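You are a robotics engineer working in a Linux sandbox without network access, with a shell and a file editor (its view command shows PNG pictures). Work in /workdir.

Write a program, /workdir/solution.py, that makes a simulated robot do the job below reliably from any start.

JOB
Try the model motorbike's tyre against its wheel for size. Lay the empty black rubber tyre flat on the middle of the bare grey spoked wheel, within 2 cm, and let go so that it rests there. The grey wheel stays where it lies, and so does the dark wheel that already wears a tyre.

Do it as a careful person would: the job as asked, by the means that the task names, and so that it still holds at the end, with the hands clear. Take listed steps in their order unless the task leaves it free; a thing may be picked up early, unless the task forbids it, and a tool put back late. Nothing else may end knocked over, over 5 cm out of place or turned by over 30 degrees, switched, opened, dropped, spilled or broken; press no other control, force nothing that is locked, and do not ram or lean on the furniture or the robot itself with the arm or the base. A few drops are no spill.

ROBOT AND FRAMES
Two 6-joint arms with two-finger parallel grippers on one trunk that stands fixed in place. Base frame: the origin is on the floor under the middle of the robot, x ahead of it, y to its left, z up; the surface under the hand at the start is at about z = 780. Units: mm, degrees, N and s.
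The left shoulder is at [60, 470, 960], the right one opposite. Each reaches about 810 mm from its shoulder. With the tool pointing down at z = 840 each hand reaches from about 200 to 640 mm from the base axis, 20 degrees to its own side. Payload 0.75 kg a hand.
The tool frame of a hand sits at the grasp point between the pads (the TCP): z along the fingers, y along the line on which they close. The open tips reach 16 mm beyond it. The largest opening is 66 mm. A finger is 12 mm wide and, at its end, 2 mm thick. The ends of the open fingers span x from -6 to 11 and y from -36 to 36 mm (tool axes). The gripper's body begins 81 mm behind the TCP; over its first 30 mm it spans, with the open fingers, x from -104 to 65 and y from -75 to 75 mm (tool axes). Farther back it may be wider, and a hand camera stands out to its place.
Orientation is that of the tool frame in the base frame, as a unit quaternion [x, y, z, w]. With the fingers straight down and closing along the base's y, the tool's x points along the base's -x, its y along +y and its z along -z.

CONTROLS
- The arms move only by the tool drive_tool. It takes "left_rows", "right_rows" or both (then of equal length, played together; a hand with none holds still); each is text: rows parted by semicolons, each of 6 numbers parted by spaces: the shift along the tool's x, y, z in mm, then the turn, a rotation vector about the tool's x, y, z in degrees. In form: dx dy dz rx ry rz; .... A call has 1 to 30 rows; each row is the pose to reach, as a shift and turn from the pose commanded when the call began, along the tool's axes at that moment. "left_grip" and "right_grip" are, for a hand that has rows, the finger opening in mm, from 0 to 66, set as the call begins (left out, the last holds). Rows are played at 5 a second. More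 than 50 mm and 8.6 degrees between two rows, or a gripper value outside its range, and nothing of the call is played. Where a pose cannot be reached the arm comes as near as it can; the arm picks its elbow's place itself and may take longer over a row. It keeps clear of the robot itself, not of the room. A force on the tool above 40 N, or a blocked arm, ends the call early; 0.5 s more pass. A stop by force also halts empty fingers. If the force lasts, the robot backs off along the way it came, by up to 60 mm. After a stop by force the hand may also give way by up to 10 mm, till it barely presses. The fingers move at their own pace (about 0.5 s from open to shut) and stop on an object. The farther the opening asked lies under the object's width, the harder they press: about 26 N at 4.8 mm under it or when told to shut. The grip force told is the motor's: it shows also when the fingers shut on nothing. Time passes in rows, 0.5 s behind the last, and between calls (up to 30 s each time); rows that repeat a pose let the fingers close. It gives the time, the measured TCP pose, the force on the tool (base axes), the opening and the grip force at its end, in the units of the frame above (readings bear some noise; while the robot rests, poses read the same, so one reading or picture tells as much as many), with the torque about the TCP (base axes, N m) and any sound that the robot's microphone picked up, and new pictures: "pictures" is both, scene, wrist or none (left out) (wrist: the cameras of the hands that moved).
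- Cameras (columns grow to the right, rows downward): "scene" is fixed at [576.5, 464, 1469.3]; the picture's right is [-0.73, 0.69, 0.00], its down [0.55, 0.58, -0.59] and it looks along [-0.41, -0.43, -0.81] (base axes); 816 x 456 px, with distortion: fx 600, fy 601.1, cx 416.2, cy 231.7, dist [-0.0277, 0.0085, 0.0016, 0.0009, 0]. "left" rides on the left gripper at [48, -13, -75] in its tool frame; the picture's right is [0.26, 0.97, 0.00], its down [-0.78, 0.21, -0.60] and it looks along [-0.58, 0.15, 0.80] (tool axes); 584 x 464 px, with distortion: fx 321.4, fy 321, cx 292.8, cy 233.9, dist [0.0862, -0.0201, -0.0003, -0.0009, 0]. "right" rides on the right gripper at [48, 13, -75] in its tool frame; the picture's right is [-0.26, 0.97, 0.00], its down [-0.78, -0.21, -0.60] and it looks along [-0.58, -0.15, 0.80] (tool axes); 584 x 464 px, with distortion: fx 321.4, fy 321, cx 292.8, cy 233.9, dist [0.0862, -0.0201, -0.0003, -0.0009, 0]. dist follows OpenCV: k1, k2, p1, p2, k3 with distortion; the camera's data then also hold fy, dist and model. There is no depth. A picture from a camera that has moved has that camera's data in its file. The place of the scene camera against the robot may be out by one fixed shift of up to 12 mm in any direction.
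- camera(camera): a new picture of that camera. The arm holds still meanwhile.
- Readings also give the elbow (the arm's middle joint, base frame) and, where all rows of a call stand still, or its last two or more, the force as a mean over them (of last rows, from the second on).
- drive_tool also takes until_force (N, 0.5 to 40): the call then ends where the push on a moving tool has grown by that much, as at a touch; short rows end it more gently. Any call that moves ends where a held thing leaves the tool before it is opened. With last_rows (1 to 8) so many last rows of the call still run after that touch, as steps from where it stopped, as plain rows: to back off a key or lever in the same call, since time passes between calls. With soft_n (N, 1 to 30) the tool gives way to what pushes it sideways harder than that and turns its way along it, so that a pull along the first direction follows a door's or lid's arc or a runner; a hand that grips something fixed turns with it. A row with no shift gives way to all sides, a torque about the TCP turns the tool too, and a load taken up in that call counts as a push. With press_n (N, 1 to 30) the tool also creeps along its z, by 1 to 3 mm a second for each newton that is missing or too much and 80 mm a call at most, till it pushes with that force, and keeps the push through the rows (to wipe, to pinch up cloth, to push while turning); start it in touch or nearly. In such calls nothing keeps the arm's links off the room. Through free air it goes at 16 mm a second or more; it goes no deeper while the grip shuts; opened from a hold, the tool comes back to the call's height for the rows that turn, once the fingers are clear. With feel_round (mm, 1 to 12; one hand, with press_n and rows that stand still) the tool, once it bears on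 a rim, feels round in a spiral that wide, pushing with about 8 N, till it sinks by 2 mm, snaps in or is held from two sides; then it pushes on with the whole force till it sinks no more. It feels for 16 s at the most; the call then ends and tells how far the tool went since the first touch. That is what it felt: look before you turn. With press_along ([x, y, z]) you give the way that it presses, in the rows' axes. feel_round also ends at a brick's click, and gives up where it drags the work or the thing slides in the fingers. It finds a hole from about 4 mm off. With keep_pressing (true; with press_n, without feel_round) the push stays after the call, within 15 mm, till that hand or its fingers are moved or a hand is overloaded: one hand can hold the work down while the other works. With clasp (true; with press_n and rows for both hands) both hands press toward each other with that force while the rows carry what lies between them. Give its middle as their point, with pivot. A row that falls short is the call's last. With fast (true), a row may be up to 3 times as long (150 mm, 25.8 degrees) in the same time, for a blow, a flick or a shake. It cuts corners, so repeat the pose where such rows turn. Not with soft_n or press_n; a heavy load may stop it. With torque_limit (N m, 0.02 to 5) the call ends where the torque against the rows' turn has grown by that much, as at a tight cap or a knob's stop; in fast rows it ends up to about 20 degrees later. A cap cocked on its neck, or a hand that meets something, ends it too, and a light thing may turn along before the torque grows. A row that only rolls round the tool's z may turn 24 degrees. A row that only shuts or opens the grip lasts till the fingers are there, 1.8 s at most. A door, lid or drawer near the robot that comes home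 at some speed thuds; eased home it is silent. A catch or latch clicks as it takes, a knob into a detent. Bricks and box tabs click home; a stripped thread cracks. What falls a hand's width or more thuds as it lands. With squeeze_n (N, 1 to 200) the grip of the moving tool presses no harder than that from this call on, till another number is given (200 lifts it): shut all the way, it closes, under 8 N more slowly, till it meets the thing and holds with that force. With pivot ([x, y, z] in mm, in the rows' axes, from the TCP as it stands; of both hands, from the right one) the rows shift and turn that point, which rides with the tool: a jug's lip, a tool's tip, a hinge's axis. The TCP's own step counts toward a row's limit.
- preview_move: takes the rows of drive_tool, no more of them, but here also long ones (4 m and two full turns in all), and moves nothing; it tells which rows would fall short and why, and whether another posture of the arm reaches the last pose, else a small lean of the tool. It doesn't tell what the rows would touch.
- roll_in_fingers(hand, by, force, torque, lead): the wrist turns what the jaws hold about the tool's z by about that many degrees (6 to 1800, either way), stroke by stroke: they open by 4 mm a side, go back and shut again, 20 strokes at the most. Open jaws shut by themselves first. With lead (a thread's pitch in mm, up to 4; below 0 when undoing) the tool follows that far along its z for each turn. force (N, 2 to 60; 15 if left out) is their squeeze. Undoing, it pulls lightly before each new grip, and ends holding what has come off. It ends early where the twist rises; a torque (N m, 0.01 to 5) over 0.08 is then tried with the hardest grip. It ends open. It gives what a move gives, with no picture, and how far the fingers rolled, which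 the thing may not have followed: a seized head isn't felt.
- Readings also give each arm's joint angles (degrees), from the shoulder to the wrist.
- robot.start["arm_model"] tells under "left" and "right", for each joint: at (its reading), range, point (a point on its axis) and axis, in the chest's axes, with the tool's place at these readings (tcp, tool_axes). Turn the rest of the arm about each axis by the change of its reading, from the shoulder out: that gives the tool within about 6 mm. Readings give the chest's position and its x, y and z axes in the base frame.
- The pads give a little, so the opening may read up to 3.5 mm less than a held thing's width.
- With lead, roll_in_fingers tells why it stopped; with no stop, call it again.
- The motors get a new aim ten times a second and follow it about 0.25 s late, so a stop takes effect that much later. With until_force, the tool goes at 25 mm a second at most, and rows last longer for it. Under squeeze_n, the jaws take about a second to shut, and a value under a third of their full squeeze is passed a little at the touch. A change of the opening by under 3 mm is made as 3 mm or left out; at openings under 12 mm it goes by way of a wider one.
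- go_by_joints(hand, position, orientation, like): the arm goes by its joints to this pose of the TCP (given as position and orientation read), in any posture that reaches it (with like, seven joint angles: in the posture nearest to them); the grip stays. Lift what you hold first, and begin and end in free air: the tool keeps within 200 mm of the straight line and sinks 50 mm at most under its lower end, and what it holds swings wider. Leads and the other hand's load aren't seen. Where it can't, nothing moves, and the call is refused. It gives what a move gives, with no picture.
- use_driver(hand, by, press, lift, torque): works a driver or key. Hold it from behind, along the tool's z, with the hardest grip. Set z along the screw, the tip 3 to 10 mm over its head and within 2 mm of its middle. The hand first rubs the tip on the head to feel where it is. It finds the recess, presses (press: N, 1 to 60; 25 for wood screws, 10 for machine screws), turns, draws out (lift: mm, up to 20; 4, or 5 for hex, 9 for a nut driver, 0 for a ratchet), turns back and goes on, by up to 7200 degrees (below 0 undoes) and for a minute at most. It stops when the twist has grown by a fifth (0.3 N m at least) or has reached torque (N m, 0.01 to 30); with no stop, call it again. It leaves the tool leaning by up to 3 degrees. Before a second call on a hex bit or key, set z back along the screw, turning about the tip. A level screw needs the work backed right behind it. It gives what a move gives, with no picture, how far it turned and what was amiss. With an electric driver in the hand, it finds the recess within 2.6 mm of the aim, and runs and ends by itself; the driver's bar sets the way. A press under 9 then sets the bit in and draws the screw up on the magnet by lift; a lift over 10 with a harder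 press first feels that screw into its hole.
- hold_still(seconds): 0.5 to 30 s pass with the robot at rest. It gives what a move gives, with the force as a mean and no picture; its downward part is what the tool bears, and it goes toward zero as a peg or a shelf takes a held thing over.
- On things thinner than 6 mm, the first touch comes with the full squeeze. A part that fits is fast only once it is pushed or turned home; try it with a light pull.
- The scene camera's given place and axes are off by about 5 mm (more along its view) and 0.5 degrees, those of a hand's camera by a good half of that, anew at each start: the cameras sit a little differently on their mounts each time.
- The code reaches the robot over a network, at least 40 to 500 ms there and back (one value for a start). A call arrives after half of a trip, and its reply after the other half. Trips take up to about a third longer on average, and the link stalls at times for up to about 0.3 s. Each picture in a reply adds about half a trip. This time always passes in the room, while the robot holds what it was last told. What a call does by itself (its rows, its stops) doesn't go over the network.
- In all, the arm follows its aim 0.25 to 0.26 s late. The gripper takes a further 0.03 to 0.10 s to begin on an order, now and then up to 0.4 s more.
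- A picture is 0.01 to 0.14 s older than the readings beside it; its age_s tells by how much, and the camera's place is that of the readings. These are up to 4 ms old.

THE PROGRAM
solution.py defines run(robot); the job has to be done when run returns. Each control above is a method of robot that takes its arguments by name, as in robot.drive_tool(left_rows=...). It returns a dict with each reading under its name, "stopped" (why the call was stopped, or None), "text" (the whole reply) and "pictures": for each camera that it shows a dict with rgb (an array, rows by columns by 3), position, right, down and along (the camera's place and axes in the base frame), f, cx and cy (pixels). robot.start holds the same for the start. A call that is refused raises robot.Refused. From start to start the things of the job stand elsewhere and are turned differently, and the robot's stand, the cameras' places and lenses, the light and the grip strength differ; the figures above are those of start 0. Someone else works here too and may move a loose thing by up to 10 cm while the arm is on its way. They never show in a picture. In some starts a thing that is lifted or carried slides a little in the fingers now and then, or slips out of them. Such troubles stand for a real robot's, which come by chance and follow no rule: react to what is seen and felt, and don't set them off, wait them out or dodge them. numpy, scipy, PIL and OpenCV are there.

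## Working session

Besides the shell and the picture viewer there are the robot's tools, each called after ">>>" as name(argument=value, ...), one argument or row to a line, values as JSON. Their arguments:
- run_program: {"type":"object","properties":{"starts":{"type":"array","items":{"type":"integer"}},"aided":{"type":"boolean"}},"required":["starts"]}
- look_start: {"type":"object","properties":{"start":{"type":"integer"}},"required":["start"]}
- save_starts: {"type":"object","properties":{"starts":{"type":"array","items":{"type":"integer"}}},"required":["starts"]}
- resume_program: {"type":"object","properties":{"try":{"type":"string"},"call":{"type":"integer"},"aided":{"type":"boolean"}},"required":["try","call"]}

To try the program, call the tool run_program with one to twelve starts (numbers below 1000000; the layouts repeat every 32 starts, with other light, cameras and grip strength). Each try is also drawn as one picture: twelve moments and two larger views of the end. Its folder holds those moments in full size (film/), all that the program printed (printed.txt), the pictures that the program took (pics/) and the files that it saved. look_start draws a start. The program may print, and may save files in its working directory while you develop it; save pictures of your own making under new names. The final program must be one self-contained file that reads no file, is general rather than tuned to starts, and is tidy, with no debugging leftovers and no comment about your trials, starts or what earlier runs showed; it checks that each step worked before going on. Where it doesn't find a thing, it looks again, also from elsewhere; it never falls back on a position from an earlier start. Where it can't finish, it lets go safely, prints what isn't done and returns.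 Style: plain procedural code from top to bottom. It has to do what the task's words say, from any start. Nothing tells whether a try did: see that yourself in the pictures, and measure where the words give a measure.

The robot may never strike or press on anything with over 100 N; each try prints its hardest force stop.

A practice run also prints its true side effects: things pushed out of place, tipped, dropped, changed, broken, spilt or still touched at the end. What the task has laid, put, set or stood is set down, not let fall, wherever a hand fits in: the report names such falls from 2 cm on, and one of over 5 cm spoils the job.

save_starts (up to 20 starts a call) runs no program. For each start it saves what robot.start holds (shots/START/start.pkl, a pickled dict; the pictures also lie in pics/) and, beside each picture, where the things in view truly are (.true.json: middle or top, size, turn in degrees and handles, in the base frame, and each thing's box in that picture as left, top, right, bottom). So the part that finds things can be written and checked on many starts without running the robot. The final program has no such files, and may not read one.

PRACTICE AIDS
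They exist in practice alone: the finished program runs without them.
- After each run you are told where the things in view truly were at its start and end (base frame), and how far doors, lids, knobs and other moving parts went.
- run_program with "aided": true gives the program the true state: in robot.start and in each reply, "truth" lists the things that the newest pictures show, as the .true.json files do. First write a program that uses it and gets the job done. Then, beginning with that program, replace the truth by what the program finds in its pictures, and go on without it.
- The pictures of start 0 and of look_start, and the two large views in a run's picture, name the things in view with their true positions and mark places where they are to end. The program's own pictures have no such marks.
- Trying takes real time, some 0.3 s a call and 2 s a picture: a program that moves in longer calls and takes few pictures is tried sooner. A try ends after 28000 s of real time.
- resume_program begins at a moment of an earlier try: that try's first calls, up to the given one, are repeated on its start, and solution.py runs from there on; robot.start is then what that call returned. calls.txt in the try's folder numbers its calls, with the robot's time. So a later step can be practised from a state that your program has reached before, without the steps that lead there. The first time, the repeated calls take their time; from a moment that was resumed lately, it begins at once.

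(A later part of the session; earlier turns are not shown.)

>>> run_program(
  starts=[8,14,15,16,17,18,19],
  aided=true,
)

```text
start 8: the program ran to its end; ended at 52 s after 25 calls; force stops 0; side effects: none; picture: runs/011_start8/film.png
truly, at the start (base frame, mm): black rubber tyre middle [440.0, 300.0, 787.0]; grey spoked wheel middle [320.0, 109.0, 787.0], turned 113.0 degrees; grey model engine middle [311.0, 8.0, 793.0], turned -90.0 degrees; timer dial middle [575.0, -135.0, 828.0], turned to 0.0 degrees (shut 0.0, open 355.0); kitchen timer middle [575.0, -135.0, 797.0], turned -90.0 degrees; black computer mouse middle [630.0, -19.0, 801.0], turned -87.0 degrees; left mouse button middle [653.0, 0.0, 810.0], turned to -0.0 degrees (shut 0.0, open 2.0); right mouse button middle [656.0, -35.0, 810.0], turned to -0.0 degrees (shut 0.0, open 2.0); scroll wheel middle [662.0, -18.0, 802.0], turned to 0.0 degrees (shut 0.0, open 360.0); steel tweezers middle [654.0, 162.0, 788.0], turned 43.0 degrees; tweezer leg middle [652.0, 152.0, 788.0], turned to -0.0 degrees (shut 0.0, open 6.0); tiny black bracket middle [642.0, 218.0, 785.0], turned -85.0 degrees; instruction sheet middle [657.0, 225.0, 783.0], its own corners [[502.0, 318.0, 780.0], [517.0, 111.0, 780.0], [811.0, 132.0, 783.0], [797.0, 339.0, 784.0]], 100% lying open
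truly, at the end (base frame, mm): black rubber tyre middle [321.0, 108.0, 799.0]; grey spoked wheel middle [320.0, 109.0, 787.0], turned 113.0 degrees; pencil middle [600.0, -375.0, 784.0], turned -2.0 degrees; steel parts dish middle [595.0, -255.0, 801.0], turned -90.0 degrees; magnifying glass middle [650.0, -500.0, 789.0], turned -20.0 degrees
truly, parts that move: timer dial turns from 0 (shut) to 355 (open) degrees: 0 at the start, 0 to 0 on the way, 0 at the end; left mouse button turns from 0 (shut) to 2 (open) degrees: -0 at the start, -0 to -0 on the way, -0 at the end; right mouse button turns from 0 (shut) to 2 (open) degrees: -0 at the start, -0 to -0 on the way, -0 at the end; scroll wheel turns from 0 (shut) to 360 (open) degrees: 0 at the start, 0 to 0 on the way, 0 at the end; tweezer leg turns from 0 (shut) to 6 (open) degrees: -0 at the start, -0 to -0 on the way, -0 at the end
Done: the tyre rests on the wheel, 2 mm from its middle.

start 14: the program ran to its end; ended at 41 s after 25 calls; force stops 0; side effects: none; picture: runs/011_start14/film.png
truly, at the start (base frame, mm): black rubber tyre middle [440.0, 200.0, 787.0]; grey spoked wheel middle [302.0, 34.0, 787.0], turned 158.0 degrees; grey model engine middle [438.0, -40.0, 793.0], turned -90.0 degrees; instruction sheet middle [657.0, 125.0, 783.0], its own corners [[502.0, 218.0, 780.0], [517.0, 11.0, 780.0], [811.0, 32.0, 783.0], [796.0, 239.0, 784.0]], 100% lying open; narrow sprue middle [698.0, 357.0, 787.0], turned -90.0 degrees; timer dial middle [575.0, -235.0, 828.0], turned to 0.0 degrees (shut 0.0, open 355.0); wooden display base middle [610.0, 540.0, 789.0], turned -90.0 degrees; black computer mouse middle [630.0, -119.0, 801.0], turned -87.0 degrees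; kitchen timer middle [575.0, -235.0, 797.0], turned -90.0 degrees; steel tweezers middle [654.0, 62.0, 788.0], turned 43.0 degrees; left mouse button middle [653.0, -100.0, 810.0], turned to -0.0 degrees (shut 0.0, open 2.0); tweezer leg middle [652.0, 52.0, 788.0], turned to -0.0 degrees (shut 0.0, open 6.0); right mouse button middle [656.0, -135.0, 810.0], turned to -0.0 degrees (shut 0.0, open 2.0); scroll wheel middle [662.0, -117.0, 802.0], turned to 0.0 degrees (shut 0.0, open 360.0)
truly, at the end (base frame, mm): black rubber tyre middle [301.0, 33.0, 799.0]; grey spoked wheel middle [302.0, 34.0, 787.0], turned 158.0 degrees; pencil middle [600.0, -475.0, 784.0], turned -2.0 degrees; steel parts dish middle [595.0, -355.0, 801.0], turned -90.0 degrees; timer dial middle [575.0, -235.0, 828.0], turned to 0.0 degrees (shut 0.0, open 355.0); kitchen timer middle [575.0, -235.0, 797.0], turned -90.0 degrees; magnifying glass middle [650.0, -600.0, 789.0], turned -20.0 degrees
truly, parts that move: timer dial turns from 0 (shut) to 355 (open) degrees: 0 at the start, 0 to 0 on the way, 0 at the end; left mouse button turns from 0 (shut) to 2 (open) degrees: -0 at the start, -0 to -0 on the way, -0 at the end; tweezer leg turns from 0 (shut) to 6 (open) degrees: -0 at the start, -0 to -0 on the way, -0 at the end; right mouse button turns from 0 (shut) to 2 (open) degrees: -0 at the start, -0 to -0 on the way, -0 at the end; scroll wheel turns from 0 (shut) to 360 (open) degrees: 0 at the start, 0 to 0 on the way, 0 at the end
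Done: the tyre rests on the wheel, 1 mm from its middle.

start 15: the program ran to its end; ended at 46 s after 28 calls; force stops 0; side effects: none; picture: runs/011_start15/film.png
truly, at the start (base frame, mm): black rubber tyre middle [440.0, 200.0, 787.0]; grey spoked wheel middle [384.0, 72.0, 787.0], turned 51.0 degrees; grey model engine middle [438.0, -188.0, 793.0], turned -90.0 degrees; timer dial middle [575.0, -235.0, 828.0], turned to 0.0 degrees (shut 0.0, open 355.0); black computer mouse middle [630.0, -119.0, 801.0], turned -87.0 degrees; kitchen timer middle [575.0, -235.0, 797.0], turned -90.0 degrees; left mouse button middle [653.0, -100.0, 810.0], turned to -0.0 degrees (shut 0.0, open 2.0); right mouse button middle [656.0, -135.0, 810.0], turned to -0.0 degrees (shut 0.0, open 2.0); scroll wheel middle [662.0, -118.0, 802.0], turned to 0.0 degrees (shut 0.0, open 360.0); steel tweezers middle [654.0, 62.0, 788.0], turned 43.0 degrees; tweezer leg middle [652.0, 52.0, 788.0], turned to -0.0 degrees (shut 0.0, open 6.0); instruction sheet middle [657.0, 125.0, 783.0], its own corners [[502.0, 218.0, 780.0], [517.0, 11.0, 780.0], [811.0, 32.0, 783.0], [797.0, 239.0, 784.0]], 100% lying open; wooden display base middle [610.0, 540.0, 789.0], turned -90.0 degrees; steel parts dish middle [595.0, -355.0, 801.0], turned -90.0 degrees; narrow sprue middle [698.0, 357.0, 787.0], turned -90.0 degrees; blue sprue nippers middle [759.0, -81.0, 787.0], turned -90.0 degrees
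truly, at the end (base frame, mm): black rubber tyre middle [388.0, 69.0, 799.0]; grey spoked wheel middle [384.0, 72.0, 787.0], turned 50.0 degrees; pencil middle [600.0, -475.0, 784.0], turned -2.0 degrees; steel parts dish middle [595.0, -355.0, 801.0], turned -90.0 degrees; wooden display base middle [610.0, 540.0, 789.0], turned -90.0 degrees; grey model engine middle [438.0, -188.0, 793.0], turned -90.0 degrees; timer dial middle [575.0, -235.0, 828.0], turned to 0.0 degrees (shut 0.0, open 355.0); kitchen timer middle [575.0, -235.0, 797.0], turned -90.0 degrees; magnifying glass middle [650.0, -600.0, 789.0], turned -20.0 degrees
truly, parts that move: timer dial turns from 0 (shut) to 355 (open) degrees: 0 at the start, 0 to 0 on the way, 0 at the end; left mouse button turns from 0 (shut) to 2 (open) degrees: -0 at the start, -0 to -0 on the way, -0 at the end; right mouse button turns from 0 (shut) to 2 (open) degrees: -0 at the start, -0 to -0 on the way, -0 at the end; scroll wheel turns from 0 (shut) to 360 (open) degrees: 0 at the start, 0 to 0 on the way, 0 at the end; tweezer leg turns from 0 (shut) to 6 (open) degrees: -0 at the start, -0 to -0 on the way, -0 at the end
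Done: the tyre rests on the wheel, 4 mm from its middle.

start 16: the program ran to its end; ended at 52 s after 30 calls; force stops 0; side effects: none; picture: runs/011_start16/film.png
truly, at the start (base frame, mm): black rubber tyre middle [440.0, 300.0, 787.0]; grey spoked wheel middle [386.0, 117.0, 787.0], turned 84.0 degrees; grey model engine middle [438.0, -97.0, 793.0], turned -90.0 degrees; timer dial middle [575.0, -135.0, 828.0], turned to 0.0 degrees (shut 0.0, open 355.0); kitchen timer middle [575.0, -135.0, 797.0], turned -90.0 degrees; black computer mouse middle [630.0, -19.0, 801.0], turned -87.0 degrees; left mouse button middle [653.0, 0.0, 810.0], turned to -0.0 degrees (shut 0.0, open 2.0); right mouse button middle [656.0, -35.0, 810.0], turned to -0.0 degrees (shut 0.0, open 2.0); scroll wheel middle [662.0, -17.0, 802.0], turned to 0.0 degrees (shut 0.0, open 360.0); steel tweezers middle [654.0, 162.0, 788.0], turned 43.0 degrees; tweezer leg middle [652.0, 152.0, 788.0], turned to -0.0 degrees (shut 0.0, open 6.0); steel parts dish middle [595.0, -255.0, 801.0], turned -90.0 degrees; instruction sheet middle [657.0, 225.0, 783.0], its own corners [[502.0, 318.0, 780.0], [517.0, 111.0, 780.0], [811.0, 132.0, 783.0], [796.0, 339.0, 784.0]], 100% lying open
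truly, at the end (base frame, mm): black rubber tyre middle [387.0, 115.0, 799.0]; grey spoked wheel middle [386.0, 117.0, 787.0], turned 85.0 degrees; pencil middle [600.0, -375.0, 784.0], turned -2.0 degrees; steel parts dish middle [595.0, -255.0, 801.0], turned -90.0 degrees; magnifying glass middle [650.0, -500.0, 789.0], turned -20.0 degrees
truly, parts that move: timer dial turns from 0 (shut) to 355 (open) degrees: 0 at the start, 0 to 0 on the way, 0 at the end; left mouse button turns from 0 (shut) to 2 (open) degrees: -0 at the start, -0 to -0 on the way, -0 at the end; right mouse button turns from 0 (shut) to 2 (open) degrees: -0 at the start, -0 to -0 on the way, -0 at the end; scroll wheel turns from 0 (shut) to 360 (open) degrees: 0 at the start, 0 to 0 on the way, 0 at the end; tweezer leg turns from 0 (shut) to 6 (open) degrees: -0 at the start, -0 to -0 on the way, -0 at the end; nipper handle turns from 0 (shut) to 18 (open) degrees: -0 at the start, -0 to -0 on the way, -0 at the end
Done: the tyre rests on the wheel, 3 mm from its middle.

start 17: the program ran to its end; ended at 58 s after 28 calls; force stops 0; side effects: none; picture: runs/011_start17/film.png
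truly, at the start (base frame, mm): black rubber tyre middle [440.0, 200.0, 787.0]; grey spoked wheel middle [327.0, -6.0, 787.0], turned 53.0 degrees; grey model engine middle [438.0, -188.0, 793.0], turned -90.0 degrees; wooden display base middle [610.0, 540.0, 789.0], turned -90.0 degrees; narrow sprue middle [698.0, 357.0, 787.0], turned -90.0 degrees; timer dial middle [575.0, -235.0, 828.0], turned to 0.0 degrees (shut 0.0, open 355.0); black computer mouse middle [630.0, -119.0, 801.0], turned -87.0 degrees; kitchen timer middle [575.0, -235.0, 797.0], turned -90.0 degrees; tiny black bracket middle [642.0, 118.0, 785.0], turned -85.0 degrees; left mouse button middle [653.0, -100.0, 810.0], turned to -0.0 degrees (shut 0.0, open 2.0); instruction sheet middle [657.0, 125.0, 783.0], its own corners [[502.0, 218.0, 780.0], [517.0, 11.0, 780.0], [811.0, 32.0, 783.0], [797.0, 239.0, 784.0]], 100% lying open; wooden stirrer middle [557.0, 705.0, 781.0], turned -88.0 degrees; steel tweezers middle [654.0, 62.0, 788.0], turned 43.0 degrees; tweezer leg middle [652.0, 52.0, 788.0], turned to -0.0 degrees (shut 0.0, open 6.0); right mouse button middle [656.0, -135.0, 810.0], turned to -0.0 degrees (shut 0.0, open 2.0); scroll wheel middle [662.0, -118.0, 802.0], turned to 0.0 degrees (shut 0.0, open 360.0)
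truly, at the end (base frame, mm): black rubber tyre middle [329.0, -8.0, 799.0]; grey spoked wheel middle [326.0, -6.0, 787.0], turned 52.0 degrees; pencil middle [600.0, -475.0, 784.0], turned -2.0 degrees; steel parts dish middle [595.0, -355.0, 801.0], turned -90.0 degrees; grey model engine middle [438.0, -188.0, 793.0], turned -90.0 degrees; timer dial middle [575.0, -235.0, 828.0], turned to 0.0 degrees (shut 0.0, open 355.0); kitchen timer middle [575.0, -235.0, 797.0], turned -90.0 degrees; magnifying glass middle [650.0, -600.0, 789.0], turned -20.0 degrees
truly, parts that move: timer dial turns from 0 (shut) to 355 (open) degrees: 0 at the start, 0 to 0 on the way, 0 at the end; left mouse button turns from 0 (shut) to 2 (open) degrees: -0 at the start, -0 to -0 on the way, -0 at the end; tweezer leg turns from 0 (shut) to 6 (open) degrees: -0 at the start, -0 to -0 on the way, -0 at the end; right mouse button turns from 0 (shut) to 2 (open) degrees: -0 at the start, -0 to -0 on the way, -0 at the end; scroll wheel turns from 0 (shut) to 360 (open) degrees: 0 at the start, 0 to 0 on the way, 0 at the end
Done: the tyre rests on the wheel, 4 mm from its middle.

start 18: the program ran to its end; ended at 38 s after 25 calls; force stops 0; side effects: none; picture: runs/011_start18/film.png
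truly, at the start (base frame, mm): black rubber tyre middle [440.0, 200.0, 787.0]; grey spoked wheel middle [361.0, 130.0, 787.0], turned -147.0 degrees; grey model engine middle [376.0, -92.0, 793.0], turned -90.0 degrees; timer dial middle [575.0, -235.0, 828.0], turned to 0.0 degrees (shut 0.0, open 355.0); black computer mouse middle [630.0, -119.0, 801.0], turned -87.0 degrees; wooden display base middle [610.0, 540.0, 789.0], turned -90.0 degrees; steel tweezers middle [654.0, 62.0, 788.0], turned 43.0 degrees; kitchen timer middle [575.0, -235.0, 797.0], turned -90.0 degrees; left mouse button middle [653.0, -100.0, 810.0], turned to -0.0 degrees (shut 0.0, open 2.0); tweezer leg middle [652.0, 52.0, 788.0], turned to -0.0 degrees (shut 0.0, open 6.0); tiny black bracket middle [642.0, 118.0, 785.0], turned -85.0 degrees; right mouse button middle [656.0, -135.0, 810.0], turned to -0.0 degrees (shut 0.0, open 2.0); scroll wheel middle [662.0, -117.0, 802.0], turned to 0.0 degrees (shut 0.0, open 360.0); instruction sheet middle [657.0, 125.0, 783.0], its own corners [[502.0, 218.0, 780.0], [517.0, 11.0, 780.0], [811.0, 32.0, 783.0], [796.0, 239.0, 784.0]], 100% lying open
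truly, at the end (base frame, mm): black rubber tyre middle [362.0, 128.0, 799.0]; grey spoked wheel middle [361.0, 130.0, 787.0], turned -147.0 degrees; pencil middle [600.0, -475.0, 784.0], turned -2.0 degrees; steel parts dish middle [595.0, -355.0, 801.0], turned -90.0 degrees; wooden display base middle [610.0, 540.0, 789.0], turned -90.0 degrees; timer dial middle [575.0, -235.0, 828.0], turned to 0.0 degrees (shut 0.0, open 355.0); kitchen timer middle [575.0, -235.0, 797.0], turned -90.0 degrees; magnifying glass middle [650.0, -600.0, 789.0], turned -20.0 degrees; grey model engine middle [376.0, -92.0, 793.0], turned -90.0 degrees
truly, parts that move: timer dial turns from 0 (shut) to 355 (open) degrees: 0 at the start, 0 to 0 on the way, 0 at the end; left mouse button turns from 0 (shut) to 2 (open) degrees: -0 at the start, -0 to -0 on the way, -0 at the end; tweezer leg turns from 0 (shut) to 6 (open) degrees: -0 at the start, -0 to -0 on the way, -0 at the end; right mouse button turns from 0 (shut) to 2 (open) degrees: -0 at the start, -0 to -0 on the way, -0 at the end; scroll wheel turns from 0 (shut) to 360 (open) degrees: 0 at the start, 0 to 0 on the way, 0 at the end
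Done: the tyre rests on the wheel, 2 mm from its middle.

start 19: the program ran to its end; ended at 76 s after 48 calls; force stops 0; side effects: none; picture: runs/011_start19/film.png
truly, at the start (base frame, mm): black rubber tyre middle [440.0, 200.0, 787.0]; grey spoked wheel middle [340.0, 27.0, 787.0], turned -172.0 degrees; grey model engine middle [438.0, -58.0, 793.0], turned -90.0 degrees; timer dial middle [575.0, -235.0, 828.0], turned to 0.0 degrees (shut 0.0, open 355.0); black computer mouse middle [630.0, -119.0, 801.0], turned -87.0 degrees; wooden display base middle [610.0, 540.0, 789.0], turned -90.0 degrees; left mouse button middle [653.0, -100.0, 810.0], turned to -0.0 degrees (shut 0.0, open 2.0); kitchen timer middle [575.0, -235.0, 797.0], turned -90.0 degrees; narrow sprue middle [698.0, 357.0, 787.0], turned -90.0 degrees; steel tweezers middle [654.0, 62.0, 788.0], turned 43.0 degrees; right mouse button middle [656.0, -135.0, 810.0], turned to -0.0 degrees (shut 0.0, open 2.0); tweezer leg middle [652.0, 52.0, 788.0], turned to -0.0 degrees (shut 0.0, open 6.0); scroll wheel middle [662.0, -118.0, 802.0], turned to 0.0 degrees (shut 0.0, open 360.0); instruction sheet middle [657.0, 125.0, 783.0], its own corners [[502.0, 218.0, 780.0], [517.0, 11.0, 780.0], [811.0, 32.0, 783.0], [797.0, 239.0, 784.0]], 100% lying open; steel parts dish middle [595.0, -355.0, 801.0], turned -90.0 degrees; blue sprue nippers middle [759.0, -81.0, 787.0], turned -90.0 degrees
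truly, at the end (base frame, mm): black rubber tyre middle [342.0, 24.0, 799.0]; grey spoked wheel middle [340.0, 27.0, 787.0], turned -171.0 degrees; pencil middle [600.0, -475.0, 784.0], turned -2.0 degrees; steel parts dish middle [595.0, -355.0, 801.0], turned -90.0 degrees; timer dial middle [575.0, -235.0, 828.0], turned to 0.0 degrees (shut 0.0, open 355.0); kitchen timer middle [575.0, -235.0, 797.0], turned -90.0 degrees; magnifying glass middle [650.0, -600.0, 789.0], turned -20.0 degrees
truly, parts that move: timer dial turns from 0 (shut) to 355 (open) degrees: 0 at the start, 0 to 0 on the way, 0 at the end; left mouse button turns from 0 (shut) to 2 (open) degrees: -0 at the start, -0 to -0 on the way, -0 at the end; right mouse button turns from 0 (shut) to 2 (open) degrees: -0 at the start, -0 to -0 on the way, -0 at the end; tweezer leg turns from 0 (shut) to 6 (open) degrees: -0 at the start, -0 to -0 on the way, -0 at the end; scroll wheel turns from 0 (shut) to 360 (open) degrees: 0 at the start, 0 to 0 on the way, 0 at the end
Done: the tyre rests on the wheel, 3 mm from its middle.
```

```bash
cd /workdir/dev && cat vision.py
```

```text
"""Lay the empty rubber tyre flat on the middle of the bare grey wheel."""
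import cv2
import numpy as np
from scipy import ndimage
from scipy.optimize import least_squares
from scipy.spatial.transform import Rotation

# Lengths are in mm, angles in degrees and forces in N.
UP = np.array([0.0, 0.0, 1.0])
LYING_Z = 787.0            # middle of a part that lies on the bench
TYRE_RADIUS = 31.2
WALL_RADIUS = 25.5         # middle of the tyre's wall
# Outlines of the parts: radius and half height of the core, its rounding, outer (1) or inner (-1).
OUTLINES = {"tyre": [(24.7, 0.0, 6.5, 1), (22.5, 4.5, 1.0, -1)], "wheel": [(22.5, 0.0, 5.5, 1)]}
MIN_SUPPORT = {"tyre": 0.6, "wheel": 0.8}   # share of its visible outline that a found part must show
# How far a part may be from a guess (x, y, z and two tilts), in the scene's and in a hand's picture.
SCENE_SPREAD = [20, 20, 0.3, 1, 1]
HAND_SPREAD = [20, 20, 10, 8, 8]

TIP = np.array([4.4, 0.0, 16.0])   # midway between the fingertips, tool axes
# Outline of a finger's end, seen from the hand camera: tool axes, y counted from the pad outward.
FINGER = np.array([[-7.8, 2.0, -4.0], [-0.5, 0.0, 16.0], [9.3, 0.0, 16.0], [9.3, 2.6, 16.0], [13.3, 11.1, -4.0]])
PLAY = np.array([0.14, 1.1, 0.0, 0.48, 0.15, 0.2, 0.2])   # how far each joint trails its command
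EASY_REACH = 570.0         # from the shoulder, with the fingers straight down

WIDE, NARROW, SPREAD = 66.0, 16.0, 37.0   # finger openings: full, loose in the tyre's hole, holding it from within
GRIP_DEPTH = 1.0             # fingertips below the tyre's middle
CARRY = 36.0                 # lift of the carried tyre
RELEASE = 14.5               # tyre's middle above the wheel's as the fingers open
MAX_OFFSET, MAX_TILT = 10.0, 12.0   # what counts as flat on the middle of the wheel
TRIES = 10


def turn_by(vector):
    """Rotation matrix of a rotation vector."""
    return Rotation.from_rotvec(np.asarray(vector, float), degrees=True).as_matrix()


def unit(vectors):
    return vectors / np.maximum(np.linalg.norm(vectors, axis=-1, keepdims=True), 1e-9)


def make_view(picture):
    """A picture's camera data, with maps of what is dark and what is grey compared with the wood."""
    rgb = picture["rgb"].astype(np.float32)
    soft = cv2.GaussianBlur(rgb, (0, 0), 0.8)
    warmth = np.log((soft[..., 0] + 6) / (soft[..., 2] + 6))
    wood = (warmth > 0.3) & (soft[..., 0] > 50)
    if not wood.any():
        wood[:] = True
    wood_warmth, wood_red = np.median(warmth[wood]), np.median(soft[..., 0][wood])
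    neutral = np.clip((wood_warmth - warmth - 0.2) / 0.2, 0, 1)
    dark = np.clip((0.58 - (2 * soft[..., 0] - soft[..., 2]) / wood_red) / 0.2 + 0.5, 0, 1)
    view = dict(picture, axes=np.array([picture["right"], picture["down"], picture["along"]]))
    view.update(dark=dark, grey=neutral * (1 - dark), neutral=neutral, light=soft.mean(2) / wood_red,
                red=(2 * rgb[..., 0] - rgb[..., 2]) / wood_red, warm=(rgb[..., 0] - rgb[..., 2]) / wood_red,
                free=np.ones_like(dark))
    return view


def project(view, points):
    """Pixels of points in the base frame; those far outside the lens's field go to -1000."""
    local = (points - view["position"]) @ view["axes"].T
    depth = np.maximum(local[..., 2], 1e-3)
    x, y = local[..., 0] / depth, local[..., 1] / depth
    k1, k2, p1, p2, k3 = view.get("dist", np.zeros(5))
    r2 = x * x + y * y
    gain = 1 + r2 * (k1 + r2 * (k2 + r2 * k3))
    u = view["f"] * (x * gain + 2 * p1 * x * y + p2 * (r2 + 2 * x * x)) + view["cx"]
    v = view.get("fy", view["f"]) * (y * gain + p1 * (r2 + 2 * y * y) + 2 * p2 * x * y) + view["cy"]
    return np.where(r2[..., None] < 4, np.stack([u, v], -1), -1000.0)


def sample(image, pixels):
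    """Values of a map at pixels; 0 outside the picture."""
    return ndimage.map_coordinates(image, [pixels[..., 1], pixels[..., 0]], order=1)


def find_edges(view, pixels, normals, span, rising, inside):
    """Along each normal, the strongest step up of one map with the other on its inner side; which are found, which in sight."""
    steps = np.arange(-span - 4, span + 4.01, 0.5)
    line = pixels[:, None] + steps[None, :, None] * normals[:, None]
    slope = ndimage.gaussian_filter1d(sample(view[rising], line), 2, axis=1, order=1)
    free = ndimage.minimum_filter1d(sample(view["free"], line), 13, axis=1) > 0.5
    strength = slope * (np.roll(sample(view[inside], line), 6, axis=1) > 0.5) * free
    best = strength[:, 8:-8].argmax(1) + 8
    rows = np.arange(len(pixels))
    before, peak, after = (slope[rows, best + k] for k in (-1, 0, 1))
    offset = steps[best] + 0.25 * np.clip((after - before) / np.maximum(2 * peak - before - after, 1e-6), -2, 2)
    found = (strength[rows, best] > 0.008) & (peak >= np.maximum(before, after))
    return pixels + offset[:, None] * normals, found, free[:, len(steps) // 2]


def fit_outline(view, outline, guess, spread, spans, rising, inside):
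    """Fit outline(values) -> (pixels, normals) to the picture's edges; also give the share in sight that agrees."""
    values = np.array(guess, float)
    for span in spans:
        edges, found, in_sight = find_edges(view, *outline(values), span, rising, inside)

        def misses(trial):
            pixels, normals = outline(trial)
            return ((edges - pixels) * normals).sum(1)

        def residuals(trial):
            scaled = misses(trial)[found] / max(0.6, span / 6)
            return np.r_[np.sign(scaled) * np.sqrt(np.log1p(scaled ** 2)), (trial - guess) / spread]

        values = least_squares(residuals, values, max_nfev=15).x
    agree = found & in_sight & (np.abs(misses(values)) < 1.3)
    return values, agree.sum() / max(in_sight.sum(), len(agree) / 3)


def ring_outline(view, kind, ring):
    """Pixels and outward normals of a part's silhouette; the third column of its frame is its axis."""
    angles = np.linspace(0, 2 * np.pi, 72, endpoint=False)
    circle = np.c_[np.cos(angles), np.sin(angles), 0 * angles]
    middle = ring["centre"] + WALL_RADIUS * circle @ ring["frame"].T
    radial, axis = unit(circle @ np.linalg.inv(ring["frame"])), ring["frame"][:, 2]
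    pixels, normals = [], []
    for radius, half, rounding, side in OUTLINES[kind]:
        points = core = middle + (radius - WALL_RADIUS) * radial
        for _ in range(2):
            sight = view["position"] - points
            outward = side * unit((sight @ axis)[:, None] * radial - (sight * radial).sum(1)[:, None] * axis)
            points = core + half * np.tanh(20 * outward @ axis)[:, None] * axis + rounding * outward
        here = project(view, points)
        along = project(view, points + 0.1 * np.cross(axis, radial)) - here
        pixels.append(here)
        normals.append(side * unit(np.c_[-along[:, 1], along[:, 0]]))
    return np.vstack(pixels), np.vstack(normals)


def fit_ring(view, kind, guess, spread, give=0.01):
    """Fit a part near a guess, with up to give per cent of stretch; its support is the share of outline seen."""
    def ring(values):
        frame = turn_by(guess["frame"][:, :2] @ values[3:5]) @ guess["frame"]
        return {"centre": values[:3], "frame": frame * np.r_[1 + values[5:] / 100, 1]}

    def outline(values):
        return ring_outline(view, kind, ring(values))

    scale = view["f"] / np.linalg.norm(guess["centre"] - view["position"])
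    spans = [max(2.0, round(mm * scale)) for mm in (7, 5, 2.5, 1.2, 0.8)]
    maps = ("red", "dark") if kind == "tyre" else ("warm", "neutral")
    start, spread = np.r_[guess["centre"], 0, 0, 0, 0], np.r_[spread, give, give]
    fits = [fit_outline(view, outline, start, spread, spans[first:], *maps) for first in (3, 0)]
    values, support = max(fits, key=lambda fit: fit[1])
    return dict(ring(values), support=support)


def likely_places(view, kind, wheel_at):
    """Places on the bench that look like a part, the best first. Away from wheel_at a tyre must be empty."""
    grid = np.stack(np.meshgrid(np.arange(150.0, 700, 2), np.arange(-700.0, 700, 2), [LYING_Z], indexing="ij"), -1)[:, :, 0]
    pixels = project(view, grid)
    free = sample(view["free"], pixels)
    radius = 2 * np.hypot(*np.mgrid[-22:23, -22:23])

    def band(name, inner, outer):
        kernel = ((radius >= inner) & (radius <= outer)).astype(np.float32)
        kernel /= kernel.sum()
        total = cv2.filter2D(sample(view[name], pixels) * free, -1, kernel)
        return total / np.maximum(cv2.filter2D(free, -1, kernel), 0.6)

    if kind == "tyre":
        away = True if wheel_at is None else np.linalg.norm((grid - wheel_at)[..., :2], axis=-1) > 45
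        score = band("dark", 23, 29) - band("dark", 38, 44) - away * band("dark", 0, 12)
    else:
        spokes = band("light", 7, 14) / np.maximum(band("light", 20, 25), 0.01)
        score = band("grey", 20, 25) - band("grey", 35, 41) - np.clip(3 * (spokes - 0.85), 0, 1)
    peaks = np.argwhere((score == ndimage.maximum_filter(score, 21)) & (score > 0.4))
    return [grid[peak] for peak in sorted(map(tuple, peaks), key=lambda at: -score[at])]


def search(view, kind, spread, wheel_at=None):
    """A part, wherever on the bench the picture shows it; None if it isn't seen."""
    for place in likely_places(view, kind, wheel_at)[:3]:
        rings = []
        for shift in ([0, 0, 0], [7, 0, 0], [-7, 0, 0], [0, 7, 0], [0, -7, 0]):
            rings.append(fit_ring(view, kind, {"centre": place + shift, "frame": np.eye(3)}, spread))
            if rings[-1]["support"] > 0.8:
                break
        ring = max(rings, key=lambda ring: ring["support"])
        if ring["support"] > MIN_SUPPORT[kind]:
            return ring
    return None


def finger_corners(gap, side):
    return (FINGER + [0, gap / 2, 0]) * [1, side, 1]


def calibrate(view, gap):
    """How far the hand camera sits from its given place, told by the open fingers; view in tool axes."""
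    def outline(shift):
        pixels, normals = [], []
        for side in (-1, 1):
            corners = finger_corners(gap, side) - shift
            for k in (0, 1, 3):
                edge = project(view, np.linspace(corners[k], corners[k + 1], 16)[2:-2])
                across, down = unit(edge[-1] - edge[0])
                pixels.append(edge)
                normals.append(np.tile([side * down, -side * across], (len(edge), 1)))
        return np.vstack(pixels), np.vstack(normals)

    shift, support = fit_outline(view, outline, np.zeros(3), np.full(3, 10.0), (35, 20, 10, 5, 3), "red", "dark")
    return shift if support > 0.8 else None


def mask_fingers(view, gap):
    """Mark the pixels that the fingers hide; view in tool axes."""
    for side in (-1, 1):
        corners = project(view, finger_corners(gap, side))
        corners[0] += 500 * unit(corners[0] - corners[1])
        corners[4] += 500 * unit(corners[4] - corners[3])
        polygon = [np.round(corners).astype(np.int32)]
        cv2.fillPoly(view["free"], polygon, 0)
        cv2.polylines(view["free"], polygon, True, 0, 5)


def mask_tyre(view, tyre):
    """Mark the pixels that the tyre hides."""
    edges = list(np.round(ring_outline(view, "tyre", tyre)[0]).astype(np.int32).reshape(2, -1, 2))
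    cv2.fillPoly(view["free"], edges, 0)
    cv2.polylines(view["free"], edges, True, 0, 3)


def hub_offset(view, tyre):
    """How far the wheel's bright hub lies from the tyre's middle; infinite if no wheel fills the hole."""
    steps = np.arange(-30.0, 31)
    offsets = np.stack(np.meshgrid(steps, steps, [-4.0], indexing="ij"), -1)[:, :, 0]
    radius = np.linalg.norm(offsets[..., :2], axis=-1)
    pixels = project(view, tyre["centre"] + offsets)
    light = sample(view["light"] * view["neutral"], pixels)
    contrast = (ndimage.gaussian_filter(light, 2.5) / (ndimage.gaussian_filter(light, 7) + 0.02)) * (radius < 16)
    NOTE('   hub', radius.flat[contrast.argmax()].round(1), 'contrast %.2f' % contrast.max(), 'neutral %.2f' % sample(view["neutral"], pixels)[radius < 19].mean(), 'tilt %.0f' % tilt(tyre))
    if contrast.max() < 1.2 or sample(view["neutral"], pixels)[radius < 19].mean() < 0.75:
        return np.inf
    return radius.flat[contrast.argmax()]
```

```bash
cd /workdir/dev && cat arm.py job.py shim.py sm.sh
```

```text
def jacobian(model, angles):
    """Shift and turn of the TCP for a degree of each joint."""
    turn, shift, points, axes = np.eye(3), np.zeros(3), [], []
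    for at, point, axis, angle in zip(model["at"], model["point"], model["axis"], angles):
        points.append(turn @ point + shift)
        axes.append(turn @ axis)
        step = turn_by(np.multiply(axis, angle - at))
        shift = shift + turn @ (point - step @ point)
        turn = turn @ step
    levers = turn @ model["tcp"] + shift - points
    return np.vstack([np.radians(np.cross(axes, levers)).T, np.transpose(axes)])


def new_arm(robot, hand):
    model = robot.start["arm_model"][hand]
    return {"robot": robot, "hand": hand, "model": model, "reading": robot.start, "lag": np.zeros(7),
            "shoulder": np.add(model["point"][1], robot.start["chest position"]),
            "side": 1 if hand == "left" else -1, "level": np.eye(3), "camera_shift": None}


def read(arm, name):
    return np.array(arm["reading"][f"{arm['hand']}_{name}"], float)


def pose(arm):
    """Place of the fingertips and the tool's axes, with the tilt that the camera found taken out."""
    turn = Rotation.from_quat(read(arm, "orientation")).as_matrix()
    return read(arm, "position") + turn @ TIP, arm["level"] @ turn


def move(arm, tip, turn, step=20.0, grip=None):
    """Take the fingertips straight to a pose, leading each joint by its lag. False if the move was stopped."""
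    hand = arm["hand"]
    now, goal = arm["level"].T @ pose(arm)[1], arm["level"].T @ turn
    way = np.r_[tip - goal @ TIP - read(arm, "position"), Rotation.from_matrix(goal @ now.T).as_rotvec(degrees=True)]
    count = int(np.ceil(max(2, np.linalg.norm(way[:3]) / step, np.linalg.norm(way[3:]) / 4.5)))
    angles, lag = read(arm, "joint angles"), arm["lag"]
    lead = jacobian(arm["model"], angles) @ lag
    commanded = turn_by(lead[3:]) @ now
    rows = []
    for k in range(1, min(count, 29) + 1):
        effect = jacobian(arm["model"], angles)
        change = np.linalg.pinv(effect, 1e-3) @ way / count
        angles, lag = angles + change, np.clip(lag + 10 * change, -PLAY, PLAY)
        aim = way * k / count + effect @ lag - lead
        rows.append(" ".join(f"{value:.2f}" for value in np.r_[aim[:3] @ commanded, aim[3:] @ commanded]))
    order = {f"{hand}_rows": "; ".join(rows + rows[-1:])}
    if grip is not None:
        order[f"{hand}_grip"] = grip
    try:
        arm["reading"], arm["lag"] = arm["robot"].drive_tool(**order), lag
    except arm["robot"].Refused:
        NOTE('  ! REFUSED', order)
        return False
    return not arm["reading"]["stopped"] and (len(rows) == count or move(arm, tip, turn, step))


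def set_grip(arm, opening):
    hand = arm["hand"]
    order = {f"{hand}_rows": "; ".join(["0 0 0 0 0 0"] * 3), f"{hand}_grip": opening}
    arm["reading"] = arm["robot"].drive_tool(**order)


def hand_view(arm):
    """A new picture of the hand camera, placed by the fingertips, with the fingers masked."""
    hand = arm["hand"]
    view = make_view(arm["robot"].camera(camera=hand)["pictures"][hand])
    tip, turn = pose(arm)
    as_read, gap = arm["level"].T @ turn, read(arm, "finger_gap")
    view["position"], view["axes"] = (view["position"] - read(arm, "position")) @ as_read, view["axes"] @ as_read
    if arm["camera_shift"] is None and gap > 60:
        arm["camera_shift"] = calibrate(view, gap)
    if arm["camera_shift"] is not None:
        view["position"] = view["position"] + arm["camera_shift"]
    mask_fingers(view, gap)
    view["position"], view["axes"] = tip + turn @ (view["position"] - TIP), view["axes"] @ turn.T
    return view


def turn_between(start, end):
    """The shortest rotation that takes one direction to another."""
    return Rotation.align_vectors([end], [start])[0].as_matrix()


def take_as_level(arm, ring):
    """Correct the tool's tilt by a part that lies flat, and give that part in the corrected frame."""
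    fix, tip = turn_between(ring["frame"][:, 2], UP), pose(arm)[0]
    arm["level"] = fix @ arm["level"]
    return dict(ring, centre=tip + fix @ (ring["centre"] - tip), frame=np.eye(3))


def reach(arm, place):
    return np.linalg.norm((place - arm["shoulder"])[:2])


def facing(arm, place):
    """Tool axes over a place: fingers down, camera looking away from the shoulder, leaning outward if it is far."""
    ahead = unit((place - arm["shoulder"]) * [1, 1, 0])
    across = np.cross(UP, ahead)
    lean = np.clip((reach(arm, place) - EASY_REACH) / 4, 0, 20)
    return turn_by(-lean * across) @ np.column_stack([-ahead, across, -UP])


def park(arm):
    """Open the hand and raise it in front of its shoulder, clear of the work and of the scene camera's view."""
    place = arm["shoulder"] + [260, 0, 50]
    if np.linalg.norm(pose(arm)[0] - place) > 20:
        move(arm, place, facing(arm, place), grip=WIDE)


def tilt(ring):
    return np.degrees(np.arccos(np.clip(ring["frame"][2, 2], -1, 1)))


def scene_view(robot):
    return make_view(robot.camera(camera="scene")["pictures"]["scene"])


def note_places(view, places, spread):
    """Add the parts that are still missing from places, as far as this view shows them."""
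    for kind in ("wheel", "tyre"):
        if kind not in places:
            ring = search(view, kind, spread, places.get("wheel"))
            if ring:
                places[kind] = ring["centre"]
    NOTE('places', places)
    return len(places) == 2


def survey(arms, places):
    """Look for the missing parts: with the scene camera, then along the bench with each hand's."""
    for arm in arms:
        park(arm)
    if note_places(scene_view(arms[0]["robot"]), places, SCENE_SPREAD):
        return True
    for arm in arms:
        for heading in range(0, 61, 15):
            spot = arm["shoulder"] + turn_by([0, 0, -arm["side"] * heading]) @ [440, 0, -30]
            move(arm, spot, facing(arm, spot))
            if note_places(hand_view(arm), places, HAND_SPREAD):
                return True
        park(arm)
    return False


def look_at_tyre(arm, places):
    """Hover over the tyre with open fingers; give the view and the tyre, or None for it."""
    place = places.pop("tyre")
    for _ in range(3):
        turn = facing(arm, place)
        move(arm, place + 90 * UP + 15 * turn[:, 0], turn, grip=WIDE)
        view = hand_view(arm)
        tyre = search(view, "tyre", HAND_SPREAD, places["wheel"])
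        DBG(arm, 'hover', tyre, 'rubber tyre')
        if tyre is None:
            break
        if np.linalg.norm(tyre["centre"] - place) < 30:
            places["tyre"] = tyre["centre"]
            return view, tyre
        place = tyre["centre"]
    return view, None


def to_tool(arm, ring):
    """A part as seen from the fingertips, in the tool's axes."""
    tip, turn = pose(arm)
    return {"centre": (ring["centre"] - tip) @ turn, "frame": turn.T @ ring["frame"]}


def held_tyre(arm):
    """The tyre in the base frame, by its last measured seat on the fingers."""
    tip, turn = pose(arm)
    return {"centre": tip + turn @ arm["seat"]["centre"], "frame": turn @ arm["seat"]["frame"]}


def pick_up(arm, tyre):
    """Put both fingers into the tyre's hole, spread them and lift. False if they didn't get it."""
    upright = facing(arm, tyre["centre"])
    for height in (40, 18) + 3 * (-GRIP_DEPTH,):
        if height > 0 and tilt(tyre) < 7:
            tyre = take_as_level(arm, tyre)
        axis = tyre["frame"][:, 2]
        if not move(arm, tyre["centre"] + height * axis, turn_between(UP, axis) @ upright, step=10, grip=NARROW):
            return False
        tyre = fit_ring(hand_view(arm), "tyre", tyre, [10, 10, 10, 3, 3])
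        DBG(arm, 'h%g' % height, tyre, 'rubber tyre')
        if tyre["support"] < 0.45:
            return False
        if np.all(np.abs(to_tool(arm, tyre)["centre"] - [0, 0, -GRIP_DEPTH]) < [3.5, 4, 2]):
            break
    else:
        return False
    NOTE('   grip miss', to_tool(arm, tyre)["centre"] - [0, 0, -GRIP_DEPTH])
    set_grip(arm, SPREAD)
    tip, turn = pose(arm)
    tyre["frame"] = turn_between(-turn[:, 2], tyre["frame"][:, 2]) @ turn * [-1, 1, -1]
    oval = fit_ring(hand_view(arm), "tyre", tyre, [3, 3, 0.3, 0.3, 0.3], give=15)
    length, width = np.linalg.norm(oval["frame"], axis=0)[:2]
    NOTE('   oval %.2f %.2f sup %.2f' % (length, width, oval["support"]), to_tool(arm, oval)["centre"], read(arm, 'finger_gap'))
    if oval["support"] < 0.45 or width < 1.05 * length:   # spread fingers that bear on the tyre make it oval
        return False
    arm["seat"], arm["taken_at"] = to_tool(arm, oval), (tip, turn)
    move(arm, tip + CARRY * UP, upright, step=10)
    return True


def look_past_tyre(arm):
    """Measure how the tyre sits on the fingers; give the view with it masked, or None if it isn't seen there."""
    view = hand_view(arm)
    tyre = fit_ring(view, "tyre", held_tyre(arm), [3, 1, 3, 3, 3])
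    seat = to_tool(arm, tyre)
    DBG(arm, 'held', tyre, 'rubber tyre')
    NOTE('      inhand', seat["centre"], np.degrees(seat['frame'][:2, 2]), read(arm, 'finger_gap'))
    if tyre["support"] < 0.45 or np.linalg.norm(seat["centre"]) > 10:
        return None
    arm["seat"] = seat
    mask_tyre(view, tyre)
    return view


def carry(arm, centre, upright, step=20.0):
    """Bring the held tyre's middle to a point, level unless the tool leans. False if it didn't get there."""
    axis = -upright[:, 2]
    turn = turn_between(upright @ arm["seat"]["frame"][:, 2], axis) @ upright
    centre = centre + TYRE_RADIUS * np.linalg.norm(axis[:2]) * UP   # room for the low edge of a leaning tyre
    for _ in range(4):
        if not move(arm, centre - turn @ arm["seat"]["centre"], turn, step):
            return False
        miss = np.abs(held_tyre(arm)["centre"] - centre).max()
        NOTE('      miss', held_tyre(arm)["centre"] - centre)
        if miss < max(2, step / 3):
            return True
    return miss < 5


def lower_onto_wheel(arm, places):
    """Carry the tyre to the wheel and lower it to the rim. False if the wheel or the tyre is lost."""
    if look_past_tyre(arm) is None:
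        return False
    for _ in range(4):
        upright = facing(arm, places["wheel"])
        carry(arm, places["wheel"] + CARRY * UP + 62 * arm["side"] * upright[:, 1], upright)
        view = look_past_tyre(arm)
        if view is None:
            return False
        seen = search(view, "wheel", HAND_SPREAD)
        DBG(arm, 'wheel', seen, 'spoked wheel')
        wheel = seen or search(scene_view(arm["robot"]), "wheel", SCENE_SPREAD)
        expected = places.pop("wheel")
        if wheel is None:
            return False
        places["wheel"] = wheel["centre"]
        if seen is None or np.linalg.norm((wheel["centre"] - expected)[:2]) > 20:
            continue
        wheel = take_as_level(arm, wheel)
        for above in (34, 26):
            carry(arm, wheel["centre"] + above * UP, upright, step=10)
            view = look_past_tyre(arm)
            if view is None:
                return False
            wheel = fit_ring(view, "wheel", wheel, [6, 6, 0.3, 0.3, 0.3])
            DBG(arm, 'wheel%d' % above, wheel, 'spoked wheel')
            if wheel["support"] < 0.4:
                break
        else:
            if carry(arm, wheel["centre"] + RELEASE * UP, upright, step=3):
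                NOTE('   RELEASE', rel())
                places.update(wheel=wheel["centre"], tyre=wheel["centre"] + RELEASE * UP)
                return True
        carry(arm, np.r_[held_tyre(arm)["centre"][:2], wheel["centre"][2] + CARRY], upright, step=10)
    return False


def put_back(arm):
    """Lower the tyre to where it was taken from; if it isn't seen on the fingers, stay above what may lie there."""
    tip, turn = arm["taken_at"]
    move(arm, np.r_[pose(arm)[0][:2], tip[2] + CARRY], pose(arm)[1], step=10)
    move(arm, tip + CARRY * UP, turn)
    move(arm, tip + 14 * UP, turn, step=10)
    if look_past_tyre(arm) is not None:
        move(arm, tip + 2 * UP, turn, step=10)


def let_go(arm):
    """Draw the fingers together and straight up out of the hole."""
    set_grip(arm, NARROW)
    NOTE('   OPENED', rel())
    tip, turn = pose(arm)
    move(arm, tip + 30 * UP, turn, step=10)
    NOTE('   RISEN', rel())


def run(robot):
    arms = [new_arm(robot, hand) for hand in ("left", "right")]
    places = {}
    note_places(make_view(robot.start["pictures"]["scene"]), places, SCENE_SPREAD)
    outcome = "Not done: the tyre is not on the wheel."
    for _ in range(TRIES):
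        if len(places) < 2 and not survey(arms, places):
            outcome = f"Not done: the {' and the '.join(sorted(OUTLINES.keys() - places))} could not be found."
            break
        arm, other = sorted(arms, key=lambda arm: max(reach(arm, place) for place in places.values()))
        park(other)
        view, tyre = look_at_tyre(arm, places)
        if tyre is None:
            continue
        offset = hub_offset(view, tyre)
        if offset < MAX_OFFSET and tilt(tyre) < MAX_TILT:
            outcome = f"Done: the tyre rests on the wheel, {offset:.0f} mm from its middle."
            break
        if pick_up(arm, tyre) and not lower_onto_wheel(arm, places):
            NOTE('PUT BACK')
            put_back(arm)
            del places["tyre"]
        let_go(arm)
    for arm in arms:
        park(arm)
    print(outcome)


import pickle
LOG=[]
class Spy:
    def __init__(s,robot): s.r=robot; s.start=robot.start; s.Refused=robot.Refused; LOG.append(('start',{},robot.start))
    def __getattr__(s,name):
        def call(**kw):
            r=getattr(s.r,name)(**kw); LOG.append((name,kw,r))
            extra=[l[:160] for l in r['text'].split('\n') if not l.startswith(('left_','right_','chest','clock','left joints allow','right joints allow'))]
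            if extra and name not in('preview_move','camera'): NOTE('  !',len(LOG)-1,name,extra)
            return r
        return call
NOTES=[]
def NOTE(*a): NOTES.append(' '.join(str(x) for x in a))
def truth(name):
    for n,kw,r in LOG[::-1]:
        for t in r.get('truth',[]):
            if name in t['name']: return t
def DBG(arm,tag,ring,name):
    t=truth(name)
    if ring is None: return NOTE(len(LOG)-1,tag,'NONE',t and t['centre'])
    NOTE(len(LOG)-1,tag,'tip',pose(arm)[0],'err' if t else 'at',ring['centre']-(t['centre'] if t else 0),'tilt',np.degrees(ring['frame'][:2,2]),'sup %.2f'%ring['support'],'lvl',np.degrees(arm['level'][:2,2]),'true',t and t['centre'])
np.set_printoptions(linewidth=200,suppress=True,precision=1)
_run=run
def run(robot):
    try: _run(Spy(robot))
    finally:
        pickle.dump(LOG,open('log.pkl','wb')); open('notes.txt','w').write('\n'.join(NOTES)+'\n')
def rel():
    t,w=truth('rubber tyre'),truth('spoked wheel')
    if not (t and w): return None
    c=np.array(t['corners']); n=unit(np.cross(c[2]-c[0],c[3]-c[1]))
    return np.subtract(t['centre'],w['centre']).tolist(),'tilt',round(float(np.degrees(np.arccos(abs(n[2]))))),'wheel',w['centre'],w['tilt']
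#!/bin/bash
# summary of runs with prefix $1
for d in $(ls -d /workdir/runs/$1_start* | sort -V); do echo "== $(basename $d)"; grep -E "${2:-grip miss|oval|RELEASE|OPENED|RISEN|PUT|NONE|!}" $d/notes.txt | sed "s/\.0\b//g; s/lvl.*//; s/'//g; s/  */ /g" | tr '\n' ';'; echo; done
```

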